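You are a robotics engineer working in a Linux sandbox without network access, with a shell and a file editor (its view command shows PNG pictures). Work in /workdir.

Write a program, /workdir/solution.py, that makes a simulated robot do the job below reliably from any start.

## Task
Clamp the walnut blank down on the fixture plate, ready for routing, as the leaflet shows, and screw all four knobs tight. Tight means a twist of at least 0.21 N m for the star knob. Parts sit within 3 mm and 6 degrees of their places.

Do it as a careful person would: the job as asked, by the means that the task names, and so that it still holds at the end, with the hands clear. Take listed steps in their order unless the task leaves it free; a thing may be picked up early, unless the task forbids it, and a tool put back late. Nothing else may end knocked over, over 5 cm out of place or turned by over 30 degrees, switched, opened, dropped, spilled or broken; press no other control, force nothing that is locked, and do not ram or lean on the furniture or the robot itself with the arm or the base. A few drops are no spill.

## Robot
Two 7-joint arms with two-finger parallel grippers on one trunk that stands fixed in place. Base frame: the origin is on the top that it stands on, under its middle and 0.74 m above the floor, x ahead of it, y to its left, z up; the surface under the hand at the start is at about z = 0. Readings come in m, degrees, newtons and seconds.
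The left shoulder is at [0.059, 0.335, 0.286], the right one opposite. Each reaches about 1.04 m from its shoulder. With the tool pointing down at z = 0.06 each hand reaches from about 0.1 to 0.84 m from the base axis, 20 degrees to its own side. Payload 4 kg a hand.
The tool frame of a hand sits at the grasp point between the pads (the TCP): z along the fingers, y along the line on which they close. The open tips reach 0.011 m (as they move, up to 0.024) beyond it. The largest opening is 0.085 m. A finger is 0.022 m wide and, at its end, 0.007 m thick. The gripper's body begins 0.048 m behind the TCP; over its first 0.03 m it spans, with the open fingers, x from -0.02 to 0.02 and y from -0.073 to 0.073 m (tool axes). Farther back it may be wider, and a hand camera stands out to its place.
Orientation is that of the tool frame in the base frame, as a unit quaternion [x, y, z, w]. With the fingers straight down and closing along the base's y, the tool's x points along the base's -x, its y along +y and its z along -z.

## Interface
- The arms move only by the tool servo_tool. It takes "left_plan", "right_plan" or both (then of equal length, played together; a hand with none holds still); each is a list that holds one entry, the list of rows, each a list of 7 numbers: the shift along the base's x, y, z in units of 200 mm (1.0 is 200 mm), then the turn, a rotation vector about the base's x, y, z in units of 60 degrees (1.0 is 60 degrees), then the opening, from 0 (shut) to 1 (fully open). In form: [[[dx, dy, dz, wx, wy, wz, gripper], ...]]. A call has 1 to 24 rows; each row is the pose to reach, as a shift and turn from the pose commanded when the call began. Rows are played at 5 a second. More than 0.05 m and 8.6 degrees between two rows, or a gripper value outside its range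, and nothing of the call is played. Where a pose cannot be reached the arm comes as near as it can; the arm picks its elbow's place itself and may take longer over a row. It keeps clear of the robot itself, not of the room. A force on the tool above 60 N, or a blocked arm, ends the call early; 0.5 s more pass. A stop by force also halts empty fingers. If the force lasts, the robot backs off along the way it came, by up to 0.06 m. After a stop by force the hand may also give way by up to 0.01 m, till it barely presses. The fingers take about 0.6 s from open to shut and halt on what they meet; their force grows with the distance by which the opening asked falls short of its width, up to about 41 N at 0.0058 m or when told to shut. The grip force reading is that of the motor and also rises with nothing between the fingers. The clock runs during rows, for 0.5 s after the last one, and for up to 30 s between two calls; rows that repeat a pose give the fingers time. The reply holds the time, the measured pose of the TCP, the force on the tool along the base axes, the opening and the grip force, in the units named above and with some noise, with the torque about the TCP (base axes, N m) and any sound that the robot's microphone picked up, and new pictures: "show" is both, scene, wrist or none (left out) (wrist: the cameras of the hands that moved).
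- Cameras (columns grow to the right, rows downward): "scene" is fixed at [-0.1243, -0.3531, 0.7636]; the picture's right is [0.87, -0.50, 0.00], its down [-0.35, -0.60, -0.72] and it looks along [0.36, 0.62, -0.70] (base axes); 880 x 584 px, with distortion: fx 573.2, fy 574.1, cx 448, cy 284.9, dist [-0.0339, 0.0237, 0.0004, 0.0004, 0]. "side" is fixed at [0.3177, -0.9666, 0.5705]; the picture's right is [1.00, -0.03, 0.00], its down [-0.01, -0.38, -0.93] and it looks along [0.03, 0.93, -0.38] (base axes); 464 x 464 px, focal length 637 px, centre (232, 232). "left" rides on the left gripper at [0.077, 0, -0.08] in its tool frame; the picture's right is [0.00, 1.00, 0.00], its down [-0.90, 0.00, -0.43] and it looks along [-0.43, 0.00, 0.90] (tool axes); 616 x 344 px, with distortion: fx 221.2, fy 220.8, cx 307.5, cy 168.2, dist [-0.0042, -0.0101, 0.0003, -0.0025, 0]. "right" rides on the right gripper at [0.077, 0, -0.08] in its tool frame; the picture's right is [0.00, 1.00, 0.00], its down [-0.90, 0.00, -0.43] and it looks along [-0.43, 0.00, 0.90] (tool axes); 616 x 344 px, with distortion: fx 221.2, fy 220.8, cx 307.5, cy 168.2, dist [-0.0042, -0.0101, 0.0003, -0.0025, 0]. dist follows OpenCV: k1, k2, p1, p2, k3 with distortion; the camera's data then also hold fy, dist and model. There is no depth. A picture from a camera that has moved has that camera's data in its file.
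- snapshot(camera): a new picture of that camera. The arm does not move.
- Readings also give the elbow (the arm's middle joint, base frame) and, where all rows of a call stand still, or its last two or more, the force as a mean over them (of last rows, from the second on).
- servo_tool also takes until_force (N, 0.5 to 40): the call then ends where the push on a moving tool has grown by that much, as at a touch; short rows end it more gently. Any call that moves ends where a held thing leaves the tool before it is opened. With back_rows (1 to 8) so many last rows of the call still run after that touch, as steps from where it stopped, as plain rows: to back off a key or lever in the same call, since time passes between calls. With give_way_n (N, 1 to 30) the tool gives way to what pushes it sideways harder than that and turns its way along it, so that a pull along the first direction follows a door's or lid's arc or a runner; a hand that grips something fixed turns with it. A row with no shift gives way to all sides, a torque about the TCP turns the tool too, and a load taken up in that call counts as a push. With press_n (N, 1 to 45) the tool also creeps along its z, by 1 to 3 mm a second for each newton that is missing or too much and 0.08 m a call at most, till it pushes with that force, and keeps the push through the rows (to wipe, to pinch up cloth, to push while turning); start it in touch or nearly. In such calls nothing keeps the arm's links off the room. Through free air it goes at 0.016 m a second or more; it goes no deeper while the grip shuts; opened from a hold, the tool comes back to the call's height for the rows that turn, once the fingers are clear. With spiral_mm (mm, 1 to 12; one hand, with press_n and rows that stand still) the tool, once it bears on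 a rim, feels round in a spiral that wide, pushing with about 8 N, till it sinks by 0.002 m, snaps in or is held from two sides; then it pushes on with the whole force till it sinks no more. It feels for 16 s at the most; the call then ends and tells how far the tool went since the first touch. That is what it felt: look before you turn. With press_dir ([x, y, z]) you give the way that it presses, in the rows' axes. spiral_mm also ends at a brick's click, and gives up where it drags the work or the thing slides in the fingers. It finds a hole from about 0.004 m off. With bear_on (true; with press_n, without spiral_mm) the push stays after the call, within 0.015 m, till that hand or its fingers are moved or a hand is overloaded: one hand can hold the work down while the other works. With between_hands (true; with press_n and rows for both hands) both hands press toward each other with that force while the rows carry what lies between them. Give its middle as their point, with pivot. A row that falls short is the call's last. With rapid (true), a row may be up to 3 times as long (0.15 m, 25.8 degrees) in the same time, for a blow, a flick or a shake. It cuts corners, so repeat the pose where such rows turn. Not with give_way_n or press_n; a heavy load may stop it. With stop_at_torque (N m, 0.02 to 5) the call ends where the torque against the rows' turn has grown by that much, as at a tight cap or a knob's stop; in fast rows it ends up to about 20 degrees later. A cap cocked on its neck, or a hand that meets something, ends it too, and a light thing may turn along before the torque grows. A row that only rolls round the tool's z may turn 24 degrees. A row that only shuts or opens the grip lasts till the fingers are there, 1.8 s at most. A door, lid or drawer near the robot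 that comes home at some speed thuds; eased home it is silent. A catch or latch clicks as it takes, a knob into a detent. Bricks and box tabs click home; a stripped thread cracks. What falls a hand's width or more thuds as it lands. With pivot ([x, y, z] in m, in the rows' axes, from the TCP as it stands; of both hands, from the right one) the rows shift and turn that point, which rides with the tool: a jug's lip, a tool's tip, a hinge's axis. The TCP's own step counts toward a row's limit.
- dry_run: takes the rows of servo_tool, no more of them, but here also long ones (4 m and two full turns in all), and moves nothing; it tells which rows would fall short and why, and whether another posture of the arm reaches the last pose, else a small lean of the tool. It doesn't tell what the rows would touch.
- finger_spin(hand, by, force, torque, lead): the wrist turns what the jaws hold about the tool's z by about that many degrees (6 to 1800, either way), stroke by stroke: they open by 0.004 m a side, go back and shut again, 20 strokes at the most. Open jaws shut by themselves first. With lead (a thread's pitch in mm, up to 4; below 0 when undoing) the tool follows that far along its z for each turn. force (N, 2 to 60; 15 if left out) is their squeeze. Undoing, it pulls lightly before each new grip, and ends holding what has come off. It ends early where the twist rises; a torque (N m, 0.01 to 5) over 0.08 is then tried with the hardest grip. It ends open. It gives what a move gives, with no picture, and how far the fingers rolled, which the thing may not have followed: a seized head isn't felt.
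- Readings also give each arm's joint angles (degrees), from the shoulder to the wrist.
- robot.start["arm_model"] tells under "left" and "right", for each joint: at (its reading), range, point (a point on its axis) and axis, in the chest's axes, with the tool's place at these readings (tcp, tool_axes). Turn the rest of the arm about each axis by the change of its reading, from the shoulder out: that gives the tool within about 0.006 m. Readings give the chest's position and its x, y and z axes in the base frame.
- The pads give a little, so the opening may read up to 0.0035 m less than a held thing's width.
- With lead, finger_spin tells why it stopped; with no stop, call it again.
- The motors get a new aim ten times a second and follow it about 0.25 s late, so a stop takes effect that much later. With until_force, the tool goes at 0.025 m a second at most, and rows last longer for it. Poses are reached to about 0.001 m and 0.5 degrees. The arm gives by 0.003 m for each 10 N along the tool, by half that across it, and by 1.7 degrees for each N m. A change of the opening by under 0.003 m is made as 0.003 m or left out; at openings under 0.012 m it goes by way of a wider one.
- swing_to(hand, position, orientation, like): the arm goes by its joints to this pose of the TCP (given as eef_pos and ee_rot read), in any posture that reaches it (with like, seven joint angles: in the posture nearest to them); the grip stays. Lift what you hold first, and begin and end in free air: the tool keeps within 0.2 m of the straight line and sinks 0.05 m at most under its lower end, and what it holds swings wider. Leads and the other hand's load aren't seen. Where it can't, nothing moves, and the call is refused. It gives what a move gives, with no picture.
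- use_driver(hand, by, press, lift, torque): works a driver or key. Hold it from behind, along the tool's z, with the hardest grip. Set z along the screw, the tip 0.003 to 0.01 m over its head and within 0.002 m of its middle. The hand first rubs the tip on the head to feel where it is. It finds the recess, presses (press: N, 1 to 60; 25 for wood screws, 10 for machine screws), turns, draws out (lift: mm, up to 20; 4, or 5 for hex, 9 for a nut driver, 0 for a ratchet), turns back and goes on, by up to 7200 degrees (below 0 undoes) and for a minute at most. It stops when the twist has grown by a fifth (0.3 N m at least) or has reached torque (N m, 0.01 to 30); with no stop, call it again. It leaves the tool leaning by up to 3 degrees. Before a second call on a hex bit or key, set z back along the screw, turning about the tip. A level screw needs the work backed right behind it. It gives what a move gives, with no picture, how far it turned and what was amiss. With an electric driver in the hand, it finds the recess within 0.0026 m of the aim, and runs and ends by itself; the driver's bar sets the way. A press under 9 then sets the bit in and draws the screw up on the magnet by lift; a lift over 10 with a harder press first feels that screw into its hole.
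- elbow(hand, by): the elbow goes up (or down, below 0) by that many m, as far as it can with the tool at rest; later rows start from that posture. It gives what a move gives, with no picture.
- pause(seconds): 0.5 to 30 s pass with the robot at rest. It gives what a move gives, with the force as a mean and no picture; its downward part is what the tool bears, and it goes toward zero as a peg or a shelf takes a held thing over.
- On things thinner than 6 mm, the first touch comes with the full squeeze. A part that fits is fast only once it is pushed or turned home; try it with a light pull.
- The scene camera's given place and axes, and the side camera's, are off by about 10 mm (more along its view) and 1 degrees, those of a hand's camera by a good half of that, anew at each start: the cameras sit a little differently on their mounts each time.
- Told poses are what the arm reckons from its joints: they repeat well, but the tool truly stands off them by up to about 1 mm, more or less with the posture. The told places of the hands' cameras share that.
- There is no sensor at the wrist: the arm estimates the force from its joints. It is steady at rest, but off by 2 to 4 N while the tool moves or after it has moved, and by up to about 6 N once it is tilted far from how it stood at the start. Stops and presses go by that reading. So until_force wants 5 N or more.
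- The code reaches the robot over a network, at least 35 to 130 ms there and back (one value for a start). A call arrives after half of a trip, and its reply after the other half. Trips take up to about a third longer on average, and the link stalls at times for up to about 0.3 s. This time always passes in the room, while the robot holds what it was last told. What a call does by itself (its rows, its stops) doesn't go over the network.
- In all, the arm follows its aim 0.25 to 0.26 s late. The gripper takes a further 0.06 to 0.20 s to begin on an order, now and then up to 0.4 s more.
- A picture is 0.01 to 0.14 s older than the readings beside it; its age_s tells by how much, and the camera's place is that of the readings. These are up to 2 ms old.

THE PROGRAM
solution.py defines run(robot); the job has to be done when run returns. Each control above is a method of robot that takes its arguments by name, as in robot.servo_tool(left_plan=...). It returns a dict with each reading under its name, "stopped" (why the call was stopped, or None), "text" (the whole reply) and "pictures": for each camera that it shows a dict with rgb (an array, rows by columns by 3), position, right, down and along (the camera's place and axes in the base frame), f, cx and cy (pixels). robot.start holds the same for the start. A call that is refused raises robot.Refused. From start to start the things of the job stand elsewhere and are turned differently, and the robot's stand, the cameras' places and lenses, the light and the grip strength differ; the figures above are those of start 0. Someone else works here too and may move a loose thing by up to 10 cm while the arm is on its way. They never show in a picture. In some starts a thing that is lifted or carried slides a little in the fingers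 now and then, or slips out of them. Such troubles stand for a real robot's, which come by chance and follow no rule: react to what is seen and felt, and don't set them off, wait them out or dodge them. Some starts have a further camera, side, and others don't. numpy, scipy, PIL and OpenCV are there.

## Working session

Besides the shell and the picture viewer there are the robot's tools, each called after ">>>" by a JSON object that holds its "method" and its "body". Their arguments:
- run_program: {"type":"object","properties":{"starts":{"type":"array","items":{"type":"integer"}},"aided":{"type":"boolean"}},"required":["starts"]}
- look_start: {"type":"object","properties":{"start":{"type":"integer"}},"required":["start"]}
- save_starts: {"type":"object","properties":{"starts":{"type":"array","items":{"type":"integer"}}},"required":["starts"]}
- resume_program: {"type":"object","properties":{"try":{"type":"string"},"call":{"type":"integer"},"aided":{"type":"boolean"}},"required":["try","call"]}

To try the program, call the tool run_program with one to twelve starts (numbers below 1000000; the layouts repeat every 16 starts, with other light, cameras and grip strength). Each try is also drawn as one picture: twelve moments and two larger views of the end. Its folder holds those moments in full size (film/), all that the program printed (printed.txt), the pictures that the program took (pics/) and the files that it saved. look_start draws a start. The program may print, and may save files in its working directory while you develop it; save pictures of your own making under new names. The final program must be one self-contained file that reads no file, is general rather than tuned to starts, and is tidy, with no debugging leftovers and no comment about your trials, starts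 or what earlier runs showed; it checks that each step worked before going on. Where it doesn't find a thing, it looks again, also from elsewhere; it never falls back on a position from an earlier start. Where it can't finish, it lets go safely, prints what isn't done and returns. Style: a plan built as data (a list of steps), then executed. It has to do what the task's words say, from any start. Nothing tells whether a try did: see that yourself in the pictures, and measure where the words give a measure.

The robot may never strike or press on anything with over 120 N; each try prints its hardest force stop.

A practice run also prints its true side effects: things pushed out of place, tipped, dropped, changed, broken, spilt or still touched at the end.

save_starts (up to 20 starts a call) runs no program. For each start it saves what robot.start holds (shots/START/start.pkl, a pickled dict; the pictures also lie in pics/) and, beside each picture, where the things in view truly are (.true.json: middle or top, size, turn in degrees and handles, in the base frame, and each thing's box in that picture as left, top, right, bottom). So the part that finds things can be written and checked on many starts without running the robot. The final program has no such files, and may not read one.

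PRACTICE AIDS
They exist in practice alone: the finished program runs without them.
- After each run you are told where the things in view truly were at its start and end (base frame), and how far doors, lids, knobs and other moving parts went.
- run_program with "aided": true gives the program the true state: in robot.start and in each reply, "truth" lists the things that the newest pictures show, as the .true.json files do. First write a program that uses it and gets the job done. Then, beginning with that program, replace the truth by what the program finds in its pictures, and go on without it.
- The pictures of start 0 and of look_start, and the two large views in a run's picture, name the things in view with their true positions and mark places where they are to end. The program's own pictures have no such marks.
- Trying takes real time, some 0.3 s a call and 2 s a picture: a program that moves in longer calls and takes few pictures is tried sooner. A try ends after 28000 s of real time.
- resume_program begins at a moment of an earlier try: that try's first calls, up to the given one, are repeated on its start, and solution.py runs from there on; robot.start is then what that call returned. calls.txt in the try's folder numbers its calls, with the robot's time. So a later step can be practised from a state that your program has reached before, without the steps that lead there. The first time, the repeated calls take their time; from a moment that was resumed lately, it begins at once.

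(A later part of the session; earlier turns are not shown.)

View /workdir/v/lay.png

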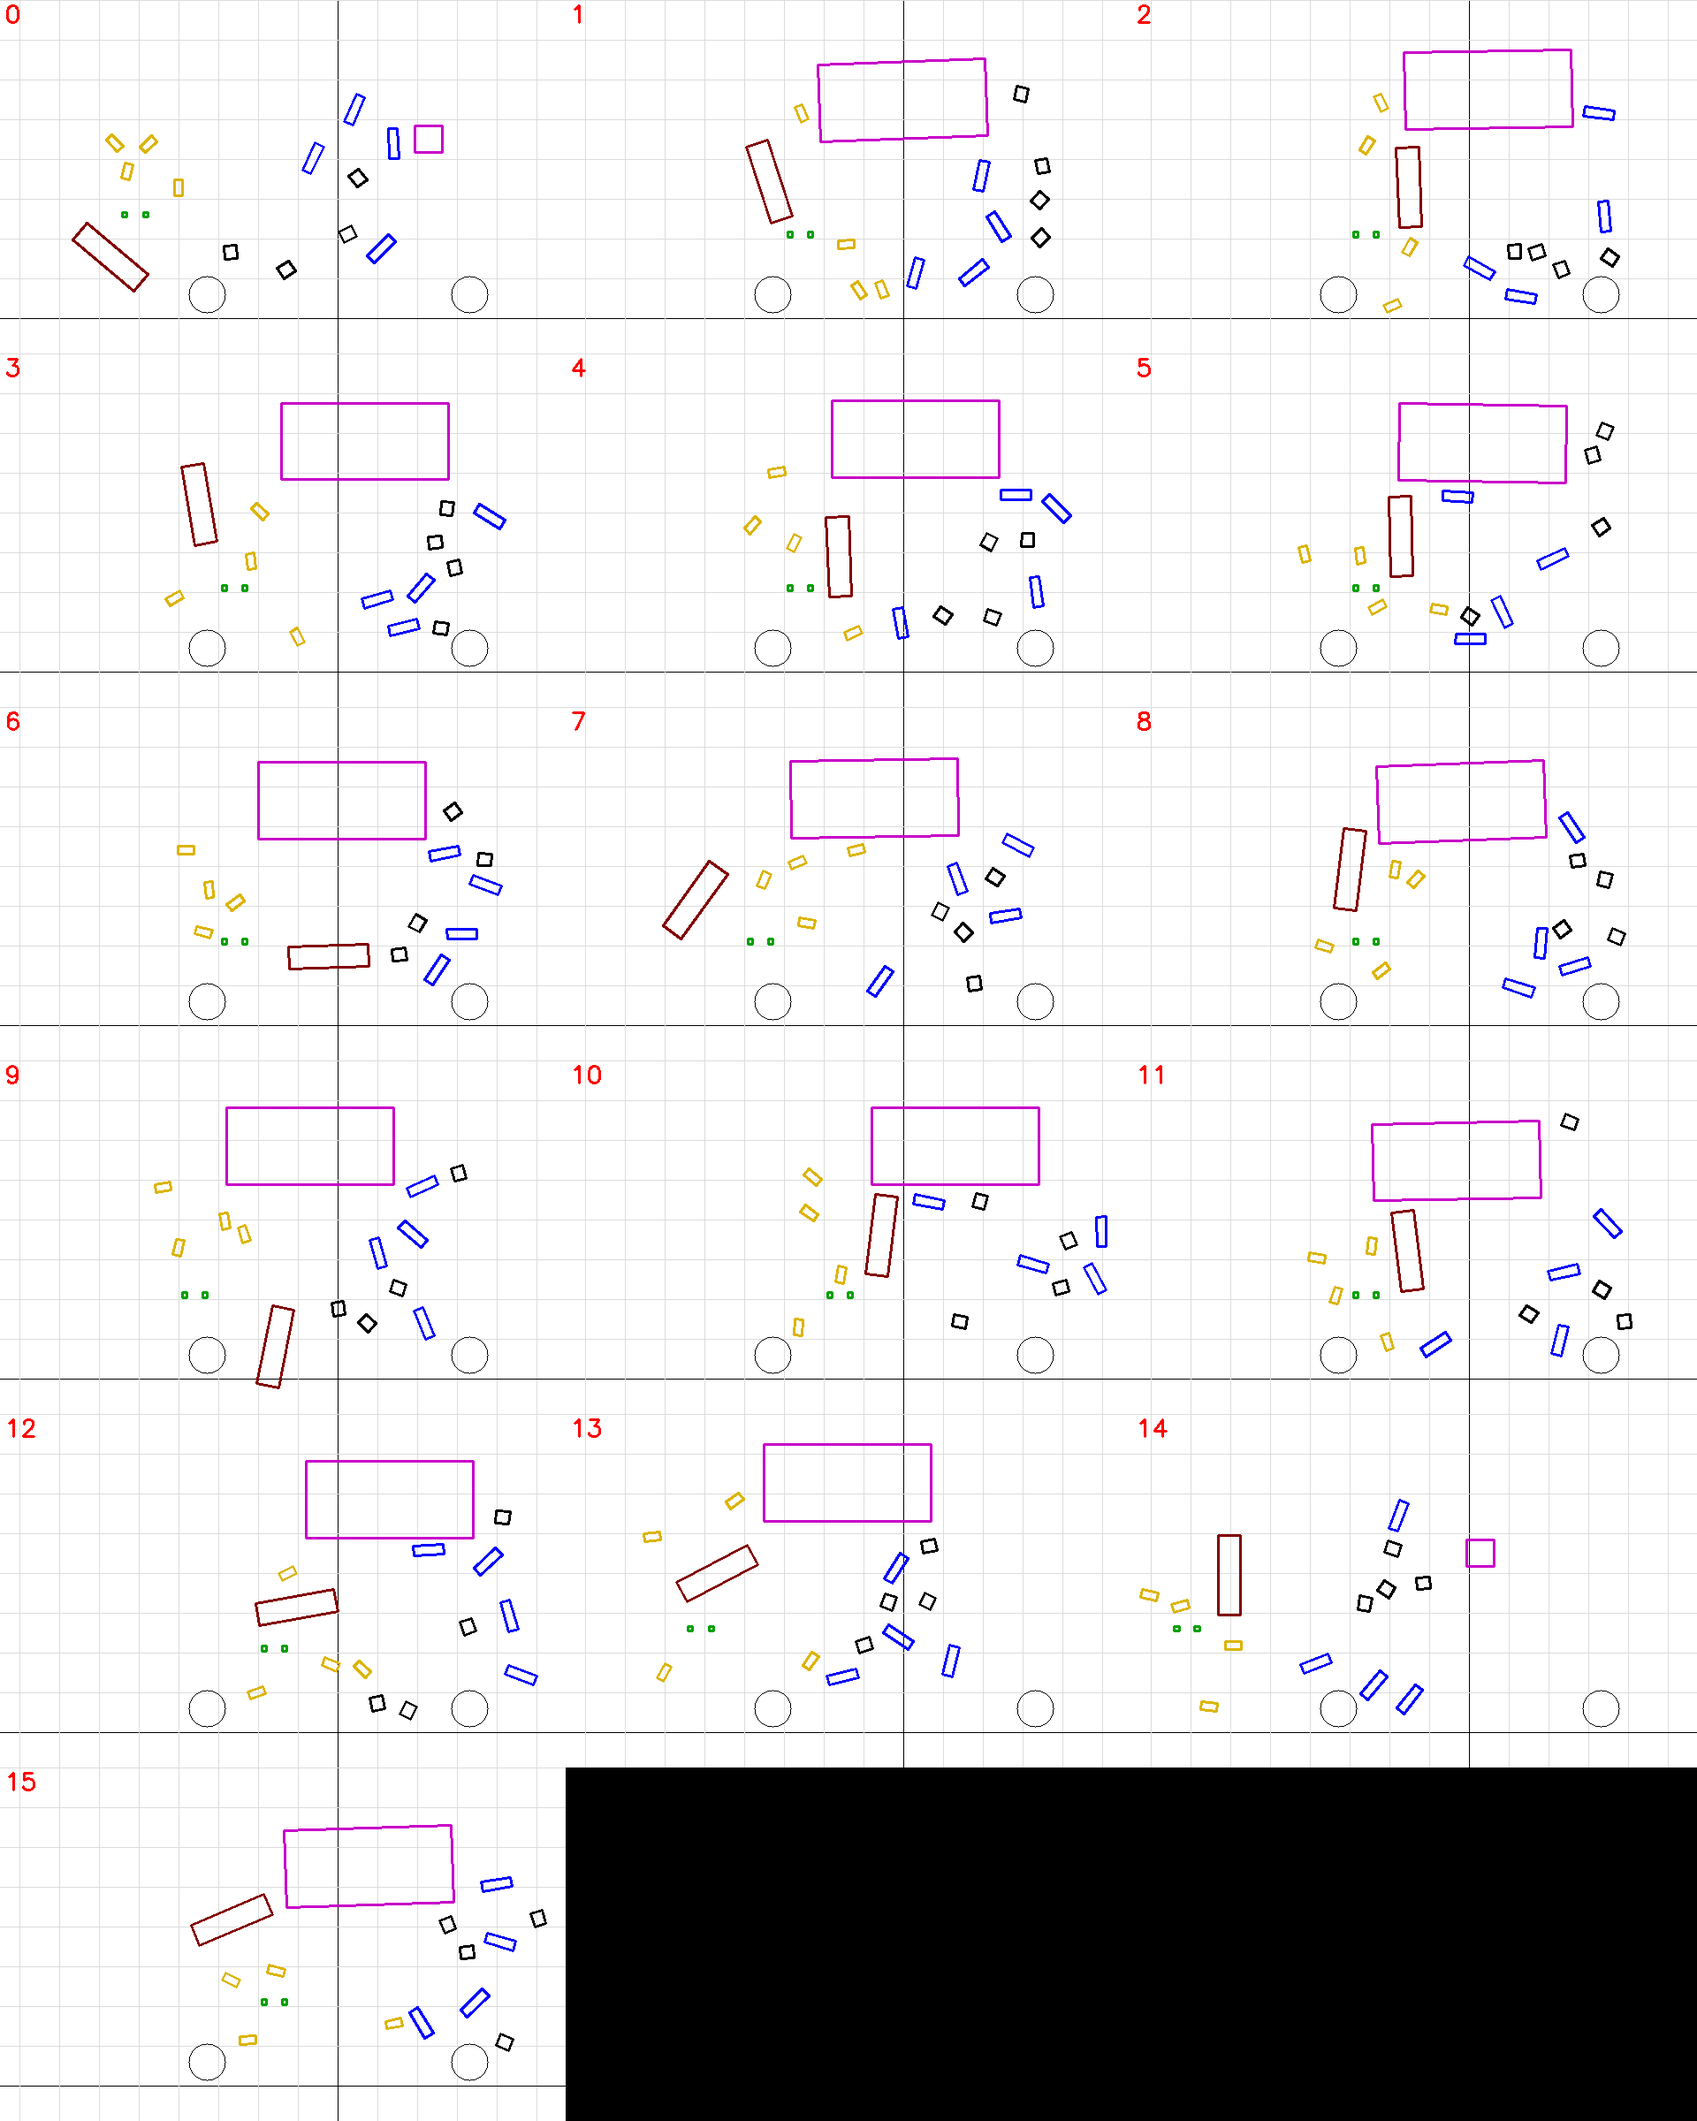

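>>> {"method": "look_start", "body": {"start": 9}}

```text
t: 0.0
left_eef_pos: [0.4847, 0.361, 0.3185]
left_ee_rot: [0.0, 1.0, 0.001, 0.0]
left_ft_force: [0.0, 0.0, 0.0]
left_wrist_torque: [0.0, 0.0, 0.0]
left_finger_gap: 0.0851
left_finger_force: 0.0
left_joint angles: [17.7, 17.1, 30.2, 85.9, -8.5, 79.3, -167.0]
left_elbow: [0.1831, 0.297, 0.6871]
right_eef_pos: [0.3763, 0.0043, 0.31]
right_ee_rot: [0.0, 1.0, -0.001, 0.0]
right_ft_force: [0.0, 0.0, 0.0]
right_wrist_torque: [0.0, 0.0, 0.0]
right_finger_gap: 0.0851
right_finger_force: 0.0
right_joint angles: [47.2, 21.1, 1.2, 79.6, -0.4, 79.3, 133.9]
right_elbow: [0.167, -0.222, 0.678]
chest position: [-0.0001, -0.0002, 0.286]
chest axes: [[1.0, 0.0, 0.0], [0.0, 1.0, 0.0], [0.0, 0.0, 1.0]]
pictures: runs/002_start9/pics/000_scene.png, runs/002_start9/pics/000_right.png, runs/002_start9/pics/000_left.png, runs/002_start9/pics/000_side.png
```

>>> {"method": "run_program", "body": {"starts": [0], "aided": true}}

```text
start 0: the program ran to its end; ended at 26 s after 14 calls; force stops 0; side effects: none; picture: runs/003_start0/film.png
truly, at the start (base frame, m): locating pin middle [0.26, 0.536, 0.029], turned -90.0 degrees; locating pin middle [0.26, 0.484, 0.029], turned -90.0 degrees; walnut blank middle [0.153, 0.573, 0.01], turned 50.0 degrees; heel block middle [0.44, 0.562, 0.017], turned 44.0 degrees; strap clamp middle [0.525, -0.042, 0.006], turned 67.0 degrees; heel block middle [0.327, 0.402, 0.017], turned 0.0 degrees; strap clamp middle [0.402, 0.063, 0.006], turned -115.0 degrees; heel block middle [0.369, 0.53, 0.017], turned -12.0 degrees; strap clamp middle [0.439, -0.139, 0.006], turned 92.0 degrees; heel block middle [0.437, 0.477, 0.017], turned -48.0 degrees; strap clamp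 middle [0.175, -0.109, 0.006], turned -135.0 degrees; star knob middle [0.166, 0.27, 0.014], turned -86.0 degrees; star knob middle [0.212, -0.025, 0.014], turned 27.0 degrees; star knob middle [0.122, 0.13, 0.014], turned 35.0 degrees; star knob middle [0.352, -0.05, 0.014], turned 128.0 degrees; steel liner middle [0.45, -0.228, 0.064], turned -90.0 degrees
truly, at the end (base frame, m): locating pin middle [0.26, 0.536, 0.029], turned -90.0 degrees; locating pin middle [0.26, 0.484, 0.029], turned -90.0 degrees; walnut blank middle [0.153, 0.573, 0.01], turned 50.0 degrees; heel block middle [0.44, 0.562, 0.017], turned 44.0 degrees; strap clamp middle [0.525, -0.042, 0.006], turned 67.0 degrees; heel block middle [0.327, 0.402, 0.017], turned 0.0 degrees; strap clamp middle [0.402, 0.063, 0.006], turned -115.0 degrees; heel block middle [0.369, 0.53, 0.017], turned -12.0 degrees; strap clamp middle [0.439, -0.139, 0.006], turned 92.0 degrees; heel block middle [0.437, 0.477, 0.017], turned -48.0 degrees; strap clamp middle [0.175, -0.109, 0.006], turned -135.0 degrees; star knob middle [0.166, 0.27, 0.014], turned -86.0 degrees; star knob middle [0.212, -0.025, 0.014], turned 27.0 degrees; star knob middle [0.122, 0.13, 0.014], turned 35.0 degrees; star knob middle [0.352, -0.05, 0.014], turned 128.0 degrees; fixture leaflet middle [0.618, 0.253, 0.133], turned -90.0 degrees
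]
right_ee_rot: [0.0, 1.0, 0.0, 0.0]
right_ft_force: [-0.4, 2.9, -0.2]
right_wrist_torque: [-0.36, -0.01, 0.06]
right_finger_gap: 0.0853
right_finger_force: 0.1
right_joint angles: [37.2, 0.2, 0.6, 107.9, 0.0, 71.9, 143.4]
right_elbow: [0.064, -0.3341, 0.707]
chest position: [-0.0001, -0.0001, 0.286]
chest axes: [[1.0, 0.0, 0.0], [0.0, 1.0, 0.0], [0.0, 0.0, 1.0]]
t: 16.0
left_eef_pos: [0.4499, 0.3599, 0.1201]
left_ee_rot: [0.0, 0.976, -0.002, 0.218]
left_ft_force: [0.0, 0.3, 0.9]
left_wrist_torque: [0.0, 0.29, -0.09]
left_finger_gap: 0.0853
left_finger_force: 0.1
left_joint angles: [-15.9, 18.5, -10.7, 137.3, -31.9, -0.7, -141.4]
left_elbow: [0.1862, 0.371, 0.685]
right_eef_pos: [0.3004, -0.1499, 0.2996]
right_ee_rot: [0.0, 1.0, 0.0, 0.0]
right_ft_force: [-0.2, 2.8, -0.2]
right_wrist_torque: [-0.35, 0.0, 0.04]
right_finger_gap: 0.0853
right_finger_force: 0.0
right_joint angles: [37.2, 0.2, 0.6, 107.9, 0.0, 71.9, 143.4]
right_elbow: [0.064, -0.3341, 0.707]
chest position: [-0.0001, -0.0001, 0.286]
chest axes: [[1.0, 0.0, 0.0], [0.0, 1.0, 0.0], [0.0, 0.0, 1.0]]
t: 20.4
left_eef_pos: [0.4501, 0.1804, 0.1203]
left_ee_rot: [-0.001, 0.976, -0.001, 0.217]
left_ft_force: [1.1, -1.4, -0.9]
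left_wrist_torque: [0.1, 0.41, 0.02]
left_finger_gap: 0.0853
left_finger_force: 0.0
left_joint angles: [14.1, 22.7, -19.8, 130.5, -104.9, -20.7, -101.2]
left_elbow: [0.2169, 0.296, 0.6749]
right_eef_pos: [0.3004, -0.1499, 0.2996]
right_ee_rot: [0.0, 1.0, 0.0, 0.0]
right_ft_force: [-0.4, 2.9, -0.2]
right_wrist_torque: [-0.36, -0.01, 0.03]
right_finger_gap: 0.0853
right_finger_force: 0.1
right_joint angles: [37.2, 0.2, 0.6, 107.9, 0.0, 71.9, 143.4]
right_elbow: [0.064, -0.3341, 0.707]
chest position: [-0.0001, -0.0001, 0.286]
chest axes: [[1.0, 0.0, 0.0], [0.0, 1.0, 0.0], [0.0, 0.0, 1.0]]
t: 25.5
left_eef_pos: [0.3605, 0.2505, 0.1601]
left_ee_rot: [0.001, 1.0, 0.0, 0.0]
left_ft_force: [0.7, -4.6, -0.4]
left_wrist_torque: [0.55, 0.2, -0.03]
left_finger_gap: 0.0853
left_finger_force: 0.1
left_joint angles: [71.9, 27.0, 77.8, 125.1, -33.3, 53.8, -154.3]
left_elbow: [0.1311, 0.1471, 0.658]
right_eef_pos: [0.3004, -0.15, 0.2996]
right_ee_rot: [0.0, 1.0, 0.0, 0.0]
right_ft_force: [-0.3, 3.0, -0.1]
right_wrist_torque: [-0.38, -0.01, 0.04]
right_finger_gap: 0.0853
right_finger_force: 0.0
right_joint angles: [37.2, 0.2, 0.6, 107.9, 0.0, 71.9, 143.4]
right_elbow: [0.064, -0.3341, 0.707]
chest position: [-0.0001, -0.0001, 0.286]
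chest axes: [[1.0, 0.0, 0.0], [0.0, 1.0, 0.0], [0.0, 0.0, 1.0]]
```

View /workdir/runs/002_start9/pics/000_scene.png

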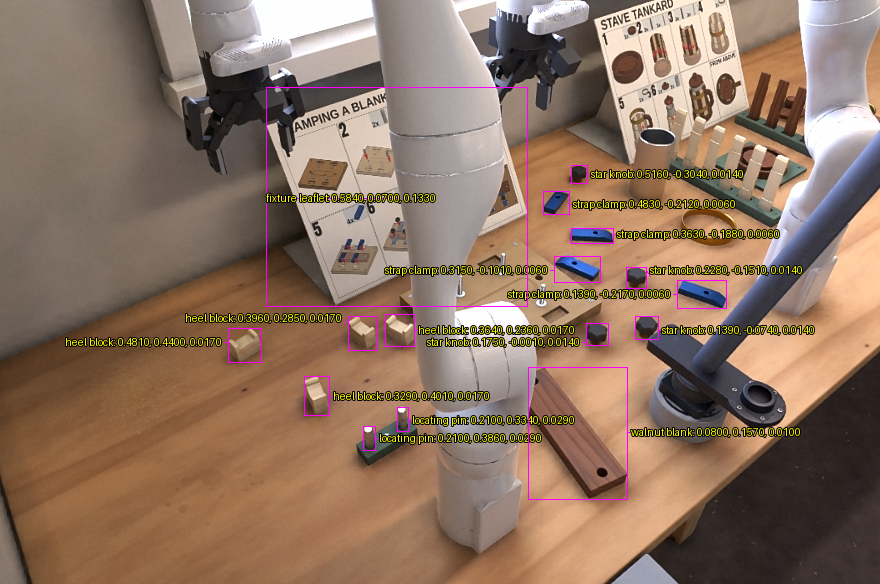

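```bash
cd /workdir; ls runs/003_start0 runs/003_start0/pics; cat runs/003_start0/calls.txt | cut -c1-200; python3 - <<'E'
from PIL import Image
import glob
fs=sorted(glob.glob('runs/003_start0/pics/*left.png'))
print(fs)
ims=[Image.open(f).rotate(180).resize((924,516),Image.LANCZOS) for f in fs[-6:]]
M=Image.new('RGB',(1848,516*3))
for k,i in enumerate(ims): M.paste(i,((k%2)*924,(k//2)*516))
M.save('v/a.png')
E
```

```text
runs/003_start0:
calls.txt
film
film.png
pics
printed.txt
solution.py

runs/003_start0/pics:
000_left.json
000_left.png
000_right.json
000_right.png
000_scene.json
000_scene.png
000_side.json
000_side.png
004_left.json
004_left.png
006_left.json
006_left.png
008_left.json
008_left.png
011_left.json
011_left.png
013_left.json
013_left.png
016_left.json
016_left.png
017_scene.json
017_scene.png
1 2.1 s swing_to
2 6.9 s swing_to
3 6.9 s snapshot
4 9.3 s swing_to
5 9.4 s snapshot
6 11.6 s swing_to
7 11.7 s snapshot
8 16.0 s swing_to
9 16.1 s snapshot
10 20.4 s swing_to
11 20.4 s snapshot
12 25.5 s swing_to
13 25.6 s snapshot
14 25.7 s snapshot
['runs/003_start0/pics/000_left.png', 'runs/003_start0/pics/004_left.png', 'runs/003_start0/pics/006_left.png', 'runs/003_start0/pics/008_left.png', 'runs/003_start0/pics/011_left.png', 'runs/003_start0/pics/013_left.png', 'runs/003_start0/pics/016_left.png']
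```

View /workdir/v/a.png

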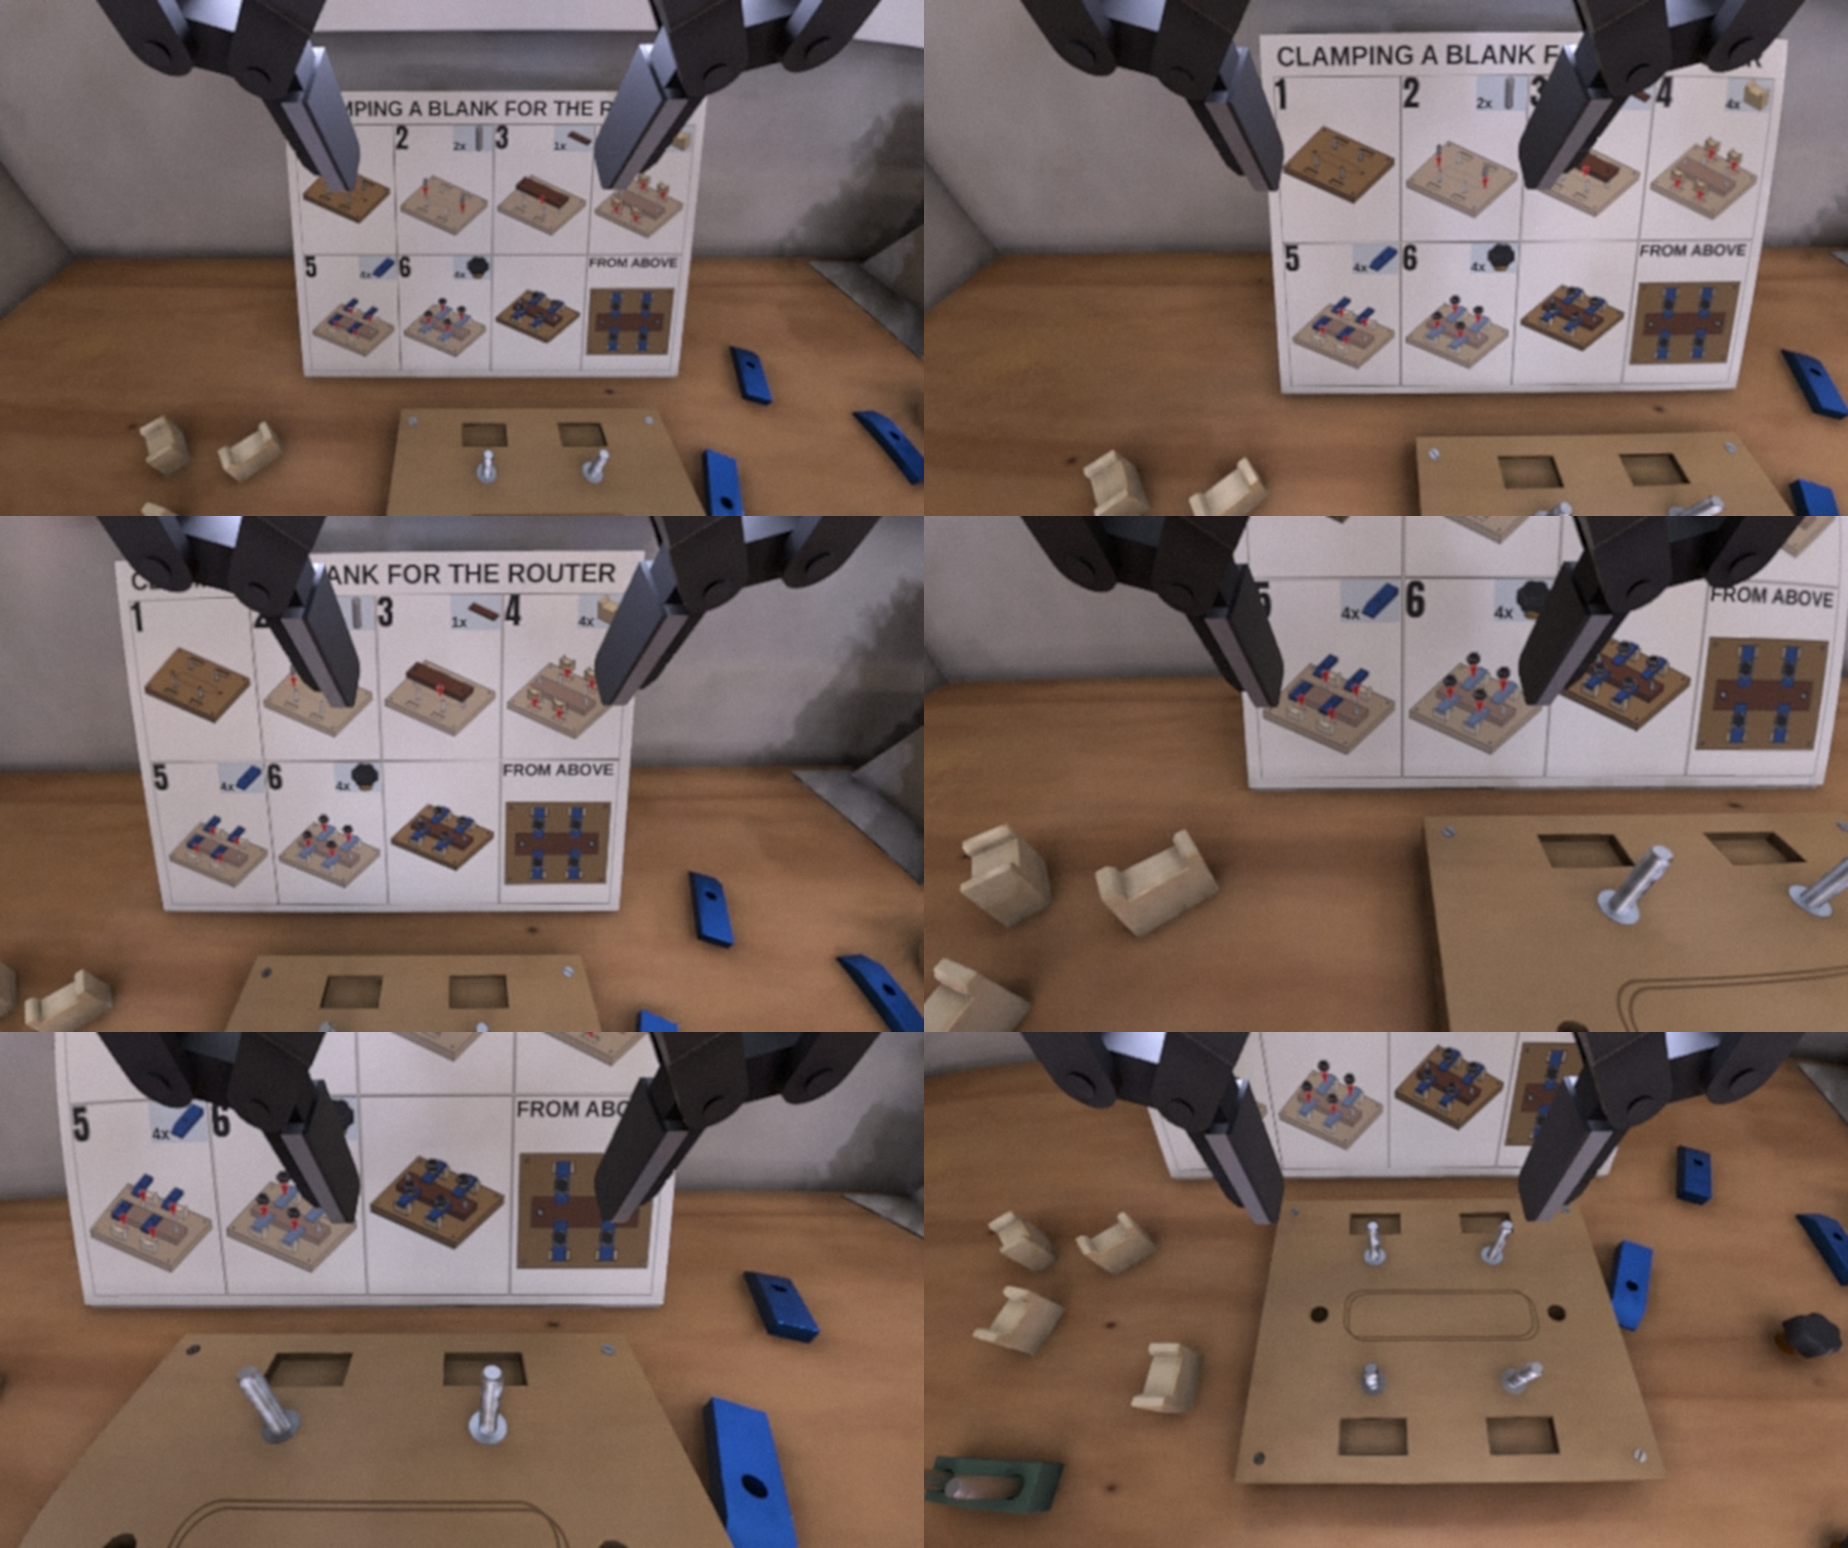

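```bash
cd /workdir; grep -h -o '{"name": "fixture leaflet"[^}]*}' shots/1/pics/000_scene.true.json; for s in 0 1 2 3; do cat shots/$s/pics/000_left.json | cut -c130-; echo; done
cat > solution.py <<'E'
import numpy as np, pickle
from scipy.spatial.transform import Rotation as R
def run(robot):
    down=R.from_quat([0,1,0,0])
    log=[]
    def ori(yaw,tilt): return R.from_euler('z',yaw,degrees=True)*R.from_euler('y',tilt,degrees=True)*down
    def view(h,target,dist,yaw,tilt,row=-0.15):
        rot=ori(yaw,tilt)
        ray=np.array([-0.43,0,0.903])+row*np.array([-0.903,0,-0.43]); ray/=np.linalg.norm(ray)
        p=np.array(target)-rot.apply(ray*dist+np.array([0.077,0,-0.08]))
        try:
            r=robot.swing_to(hand=h,position=list(p),orientation=list(rot.as_quat()))
        except robot.Refused as e:
            print('refused',e); return
        r=robot.snapshot(camera=h)
        log.append(dict(hand=h,**{k:v for k,v in r.items() if k!='text'}))
        print(len(log)-1,h,np.round(p,3),r[h+'_joint angles'])
    robot.swing_to(hand='right',position=[0.3,-0.2,0.3],orientation=[0,1,0,0])
    # leaflet
    view('left',[0.555,0.30,0.07],0.16,0,-25,0.0)
    view('left',[0.555,0.20,0.07],0.16,0,-25,0.0)
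    view('left',[0.555,0.10,0.07],0.16,0,-25,0.0)
    c=[0.375,0.23,0.02]
    view('left',c,0.26,0,0)
    view('left',c,0.22,0,20)
    view('left',c,0.22,90,10)
    view('left',c,0.24,45,0)
    view('left',c,0.22,-45,10)
    view('left',c,0.24,-90,0)
    view('left',[0.32,0.28,0.02],0.17,-90,-10,0)
    view('left',[0.327,0.402,0.017],0.15,0,10,0)
    view('left',[0.327,0.402,0.017],0.17,-90,-15,0)
    view('left',[0.26,0.51,0.03],0.17,0,0,0)
    view('left',[0.153,0.573,0.02],0.17,-40,15,0)
    robot.swing_to(hand='left',position=[0.35,0.5,0.3],orientation=[0,1,0,0])
    view('right',[0.402,0.063,0.01],0.13,0,15,0)
    view('right',[0.402,0.063,0.01],0.15,65,-10,0)
    view('right',[0.352,-0.05,0.02],0.13,0,15,0)
    view('right',[0.352,-0.05,0.02],0.15,20,-25,0.1)
    view('right',[0.175,-0.109,0.01],0.13,45,10,0)
    robot.snapshot(camera='scene')
    robot.snapshot(camera='side')
    pickle.dump(log,open('log.pkl','wb'))
E
```

```text
{"name": "fixture leaflet", "centre": [0.548, 0.002, 0.133], "size": [0.42, 0.193, 0.265], "yaw": -88.0, "tilt": 0, "foot_top_z": [0.0, 0.265], "box": [464, 111, 688, 350]}
, -0.9024], "f": 221.2, "cx": 307.5, "cy": 168.2, "fy": 220.8, "dist": [-0.0042, -0.0101, 0.0003, -0.0025, 0], "model": "radial", "age_s": 0.032}

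 -0.9025], "f": 221.2, "cx": 307.5, "cy": 168.2, "fy": 220.8, "dist": [-0.0042, -0.0101, 0.0003, -0.0025, 0], "model": "radial", "age_s": 0.116}

, -0.902], "f": 221.2, "cx": 307.5, "cy": 168.2, "fy": 220.8, "dist": [-0.0042, -0.0101, 0.0003, -0.0025, 0], "model": "radial", "age_s": 0.044}

3, -0.9024], "f": 221.2, "cx": 307.5, "cy": 168.2, "fy": 220.8, "dist": [-0.0042, -0.0101, 0.0003, -0.0025, 0], "model": "radial", "age_s": 0.038}
```

>>> {"method": "run_program", "body": {"starts": [0]}}

```text
start 0: the program crashed; ended at 6 s after 3 calls; force stops 0; side effects: none; picture: runs/004_start0/film.png
truly, at the start (base frame, m): locating pin middle [0.26, 0.536, 0.029], turned -90.0 degrees; locating pin middle [0.26, 0.484, 0.029], turned -90.0 degrees; walnut blank middle [0.153, 0.573, 0.01], turned 50.0 degrees; heel block middle [0.44, 0.562, 0.017], turned 44.0 degrees; strap clamp middle [0.525, -0.042, 0.006], turned 67.0 degrees; heel block middle [0.327, 0.402, 0.017], turned 0.0 degrees; strap clamp middle [0.402, 0.063, 0.006], turned -115.0 degrees; heel block middle [0.369, 0.53, 0.017], turned -12.0 degrees; strap clamp middle [0.439, -0.139, 0.006], turned 92.0 degrees; heel block middle [0.437, 0.477, 0.017], turned -48.0 degrees; strap clamp middle [0.175, -0.109, 0.006], turned -135.0 degrees; star knob middle [0.166, 0.27, 0.014], turned -86.0 degrees; star knob middle [0.212, -0.025, 0.014], turned 27.0 degrees; star knob middle [0.122, 0.13, 0.014], turned 35.0 degrees; star knob middle [0.352, -0.05, 0.014], turned 128.0 degrees; steel liner middle [0.45, -0.228, 0.064], turned -90.0 degrees
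truly, at the end (base frame, m): locating pin middle [0.26, 0.536, 0.029], turned -90.0 degrees; locating pin middle [0.26, 0.484, 0.029], turned -90.0 degrees; walnut blank middle [0.153, 0.573, 0.01], turned 50.0 degrees; heel block middle [0.44, 0.562, 0.017], turned 44.0 degrees; strap clamp middle [0.525, -0.042, 0.006], turned 67.0 degrees; heel block middle [0.327, 0.402, 0.017], turned 0.0 degrees; strap clamp middle [0.402, 0.063, 0.006], turned -115.0 degrees; heel block middle [0.369, 0.53, 0.017], turned -12.0 degrees; strap clamp middle [0.439, -0.139, 0.006], turned 92.0 degrees; heel block middle [0.437, 0.477, 0.017], turned -48.0 degrees; strap clamp middle [0.175, -0.109, 0.006], turned -135.0 degrees; star knob middle [0.166, 0.27, 0.014], turned -86.0 degrees; star knob middle [0.212, -0.025, 0.014], turned 27.0 degrees; star knob middle [0.122, 0.13, 0.014], turned 35.0 degrees; star knob middle [0.352, -0.05, 0.014], turned 128.0 degrees; fixture leaflet middle [0.618, 0.253, 0.133], turned -90.0 degrees
Traceback (most recent call last):
  File "solution.py", line 20, in run
    view('left',[0.555,0.30,0.07],0.16,0,-25,0.0)
    ~~~~^^^^^^^^^^^^^^^^^^^^^^^^^^^^^^^^^^^^^^^^^
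  File "solution.py", line 17, in view
    print(len(log)-1,h,np.round(p,3),r[h+'_joint angles'])
                                     ~^^^^^^^^^^^^^^^^^^^
KeyError: 'left_joint angles'
```

```bash
cd /workdir; python3 - <<'E'
s=open('solution.py').read()
s=s.replace("""        r=robot.snapshot(camera=h)
        log.append(dict(hand=h,**{k:v for k,v in r.items() if k!='text'}))""","""        s=robot.snapshot(camera=h)
        if not log: print(s.keys(), s['text'])
        r['pictures']=s['pictures']
        log.append(dict(hand=h,**{k:v for k,v in r.items() if k!='text'}))""")
open('solution.py','w').write(s)
E
```

```text
(no output)
```

>>> {"method": "run_program", "body": {"starts": [0]}}

```text
start 0: the program ran to its end; ended at 85 s after 42 calls; force stops 0; side effects: none; picture: runs/005_start0/film.png
truly, at the start (base frame, m): locating pin middle [0.26, 0.536, 0.029], turned -90.0 degrees; locating pin middle [0.26, 0.484, 0.029], turned -90.0 degrees; walnut blank middle [0.153, 0.573, 0.01], turned 50.0 degrees; heel block middle [0.44, 0.562, 0.017], turned 44.0 degrees; strap clamp middle [0.525, -0.042, 0.006], turned 67.0 degrees; heel block middle [0.327, 0.402, 0.017], turned 0.0 degrees; strap clamp middle [0.402, 0.063, 0.006], turned -115.0 degrees; heel block middle [0.369, 0.53, 0.017], turned -12.0 degrees; strap clamp middle [0.439, -0.139, 0.006], turned 92.0 degrees; heel block middle [0.437, 0.477, 0.017], turned -48.0 degrees; strap clamp middle [0.175, -0.109, 0.006], turned -135.0 degrees; star knob middle [0.166, 0.27, 0.014], turned -86.0 degrees; star knob middle [0.212, -0.025, 0.014], turned 27.0 degrees; star knob middle [0.122, 0.13, 0.014], turned 35.0 degrees; star knob middle [0.352, -0.05, 0.014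], turned 128.0 degrees; steel liner middle [0.45, -0.228, 0.064], turned -90.0 degrees
truly, at the end (base frame, m): locating pin middle [0.26, 0.536, 0.029], turned -90.0 degrees; locating pin middle [0.26, 0.484, 0.029], turned -90.0 degrees; walnut blank middle [0.153, 0.573, 0.01], turned 50.0 degrees; heel block middle [0.44, 0.562, 0.017], turned 44.0 degrees; strap clamp middle [0.525, -0.042, 0.006], turned 67.0 degrees; heel block middle [0.327, 0.402, 0.017], turned 0.0 degrees; strap clamp middle [0.402, 0.063, 0.006], turned -115.0 degrees; heel block middle [0.369, 0.53, 0.017], turned -12.0 degrees; strap clamp middle [0.439, -0.139, 0.006], turned 92.0 degrees; heel block middle [0.437, 0.477, 0.017], turned -48.0 degrees; strap clamp middle [0.175, -0.109, 0.006], turned -135.0 degrees; star knob middle [0.166, 0.27, 0.014], turned -86.0 degrees; star knob middle [0.212, -0.025, 0.014], turned 27.0 degrees; star knob middle [0.122, 0.13, 0.014], turned 35.0 degrees; star knob middle [0.352, -0.05, 0.014], turned 128.0 degrees; plain hoop middle [0.3, -0.228, 0.008], turned -90.0 degrees
dict_keys(['stopped', 'text', 'taken', 'pictures']) taken
0 left [0.535 0.3   0.132] [32.3, 26.3, 36.8, 123.2, -58.8, 17.2, -127.4]
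1 left [0.535 0.2   0.132] [60.0, 34.8, 56.7, 119.7, -62.3, 25.3, -140.4]
2 left [0.535 0.1   0.132] [79.2, 52.7, 77.7, 111.1, -69.4, 45.1, -152.1]
3 left [0.376 0.23  0.189] [77.6, 35.9, 90.8, 119.0, -39.6, 67.4, -148.8]
4 left [0.432 0.23  0.138] [53.5, 64.4, 87.2, 95.6, -51.7, 100.1, -138.9]
5 left [0.375 0.265 0.146] [-10.7, 16.4, -15.5, 123.8, -8.6, 40.1, 92.4]
6 left [0.38  0.235 0.17 ] [-2.8, 16.0, -23.4, 118.0, 8.5, 47.5, 109.6]
7 left [0.4   0.205 0.146] [-21.6, 57.3, -84.0, 105.9, 53.9, 84.8, 147.1]
8 left [0.375 0.223 0.17 ] [-109.4, -58.5, -75.7, 117.2, -55.6, 87.1, -40.3]
9 left [0.32  0.289 0.093] [-130.6, -49.1, -91.8, 136.3, -62.2, 70.5, -10.8]
10 left [0.349 0.402 0.069] [17.7, 34.0, 41.3, 124.4, -27.6, 42.2, -137.3]
11 left [0.327 0.417 0.089] [-58.0, 29.2, -33.9, 127.9, 4.0, 34.2, -66.7]
12 left [0.264 0.51  0.103] [-32.8, 16.6, 11.1, 135.0, -6.9, 28.9, -130.4]
13 left [0.17  0.558 0.09 ] [-26.6, 19.7, 24.9, 141.1, 17.7, 21.8, -106.4]
14 right [0.432 0.063 0.041] [32.4, 57.1, -17.8, 70.2, 5.1, 65.3, 133.9]
15 right [0.403 0.065 0.067] [21.5, 47.8, -42.2, 98.7, 45.2, 40.6, 160.1]
16 right [ 0.382 -0.05   0.051] [16.9, 47.7, -28.9, 95.9, 14.3, 53.3, 130.4]
17 right [ 0.332 -0.057  0.064] [28.4, 36.3, -38.3, 137.6, 104.4, 37.6, 42.6]
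18 right [ 0.194 -0.09   0.043] [17.7, 50.3, -60.8, 127.3, 54.4, 49.2, 108.4]
```

```bash
cd /workdir; ls runs/005_start0; cat > vv.py <<'E'
import pickle,sys
from PIL import Image
log=pickle.load(open(sys.argv[1],'rb'))
sc=float(sys.argv[2]); cols=int(sys.argv[3])
ims=[Image.fromarray(list(log[int(i)]['pictures'].values())[0]['rgb']).rotate(180) for i in sys.argv[4:]]
ims=[i.resize((int(616*sc),int(344*sc)),Image.LANCZOS) for i in ims]
w,h=ims[0].size
M=Image.new('RGB',(w*cols,h*((len(ims)+cols-1)//cols)))
for k,i in enumerate(ims): M.paste(i,((k%cols)*w,(k//cols)*h))
M.save('v/a.png')
E
python3 - <<'E'
import pickle
from PIL import Image
log=pickle.load(open('runs/005_start0/log.pkl','rb'))
M=Image.new('RGB',(1400,1400))
for k,i in enumerate((0,1,2)):
    im=Image.fromarray(log[i]['pictures']['left']['rgb']).rotate(180).crop((190,90,430,270)).resize((700,525),Image.LANCZOS)
    M.paste(im,((k%2)*700,(k//2)*525))
M.crop((0,0,1400,1050)).save('v/b.png')
E
python3 vv.py runs/005_start0/log.pkl 1.5 2 10 11 12 13 14 15 16 17
```

```text
calls.txt
film
film.png
log.pkl
pics
printed.txt
solution.py
```

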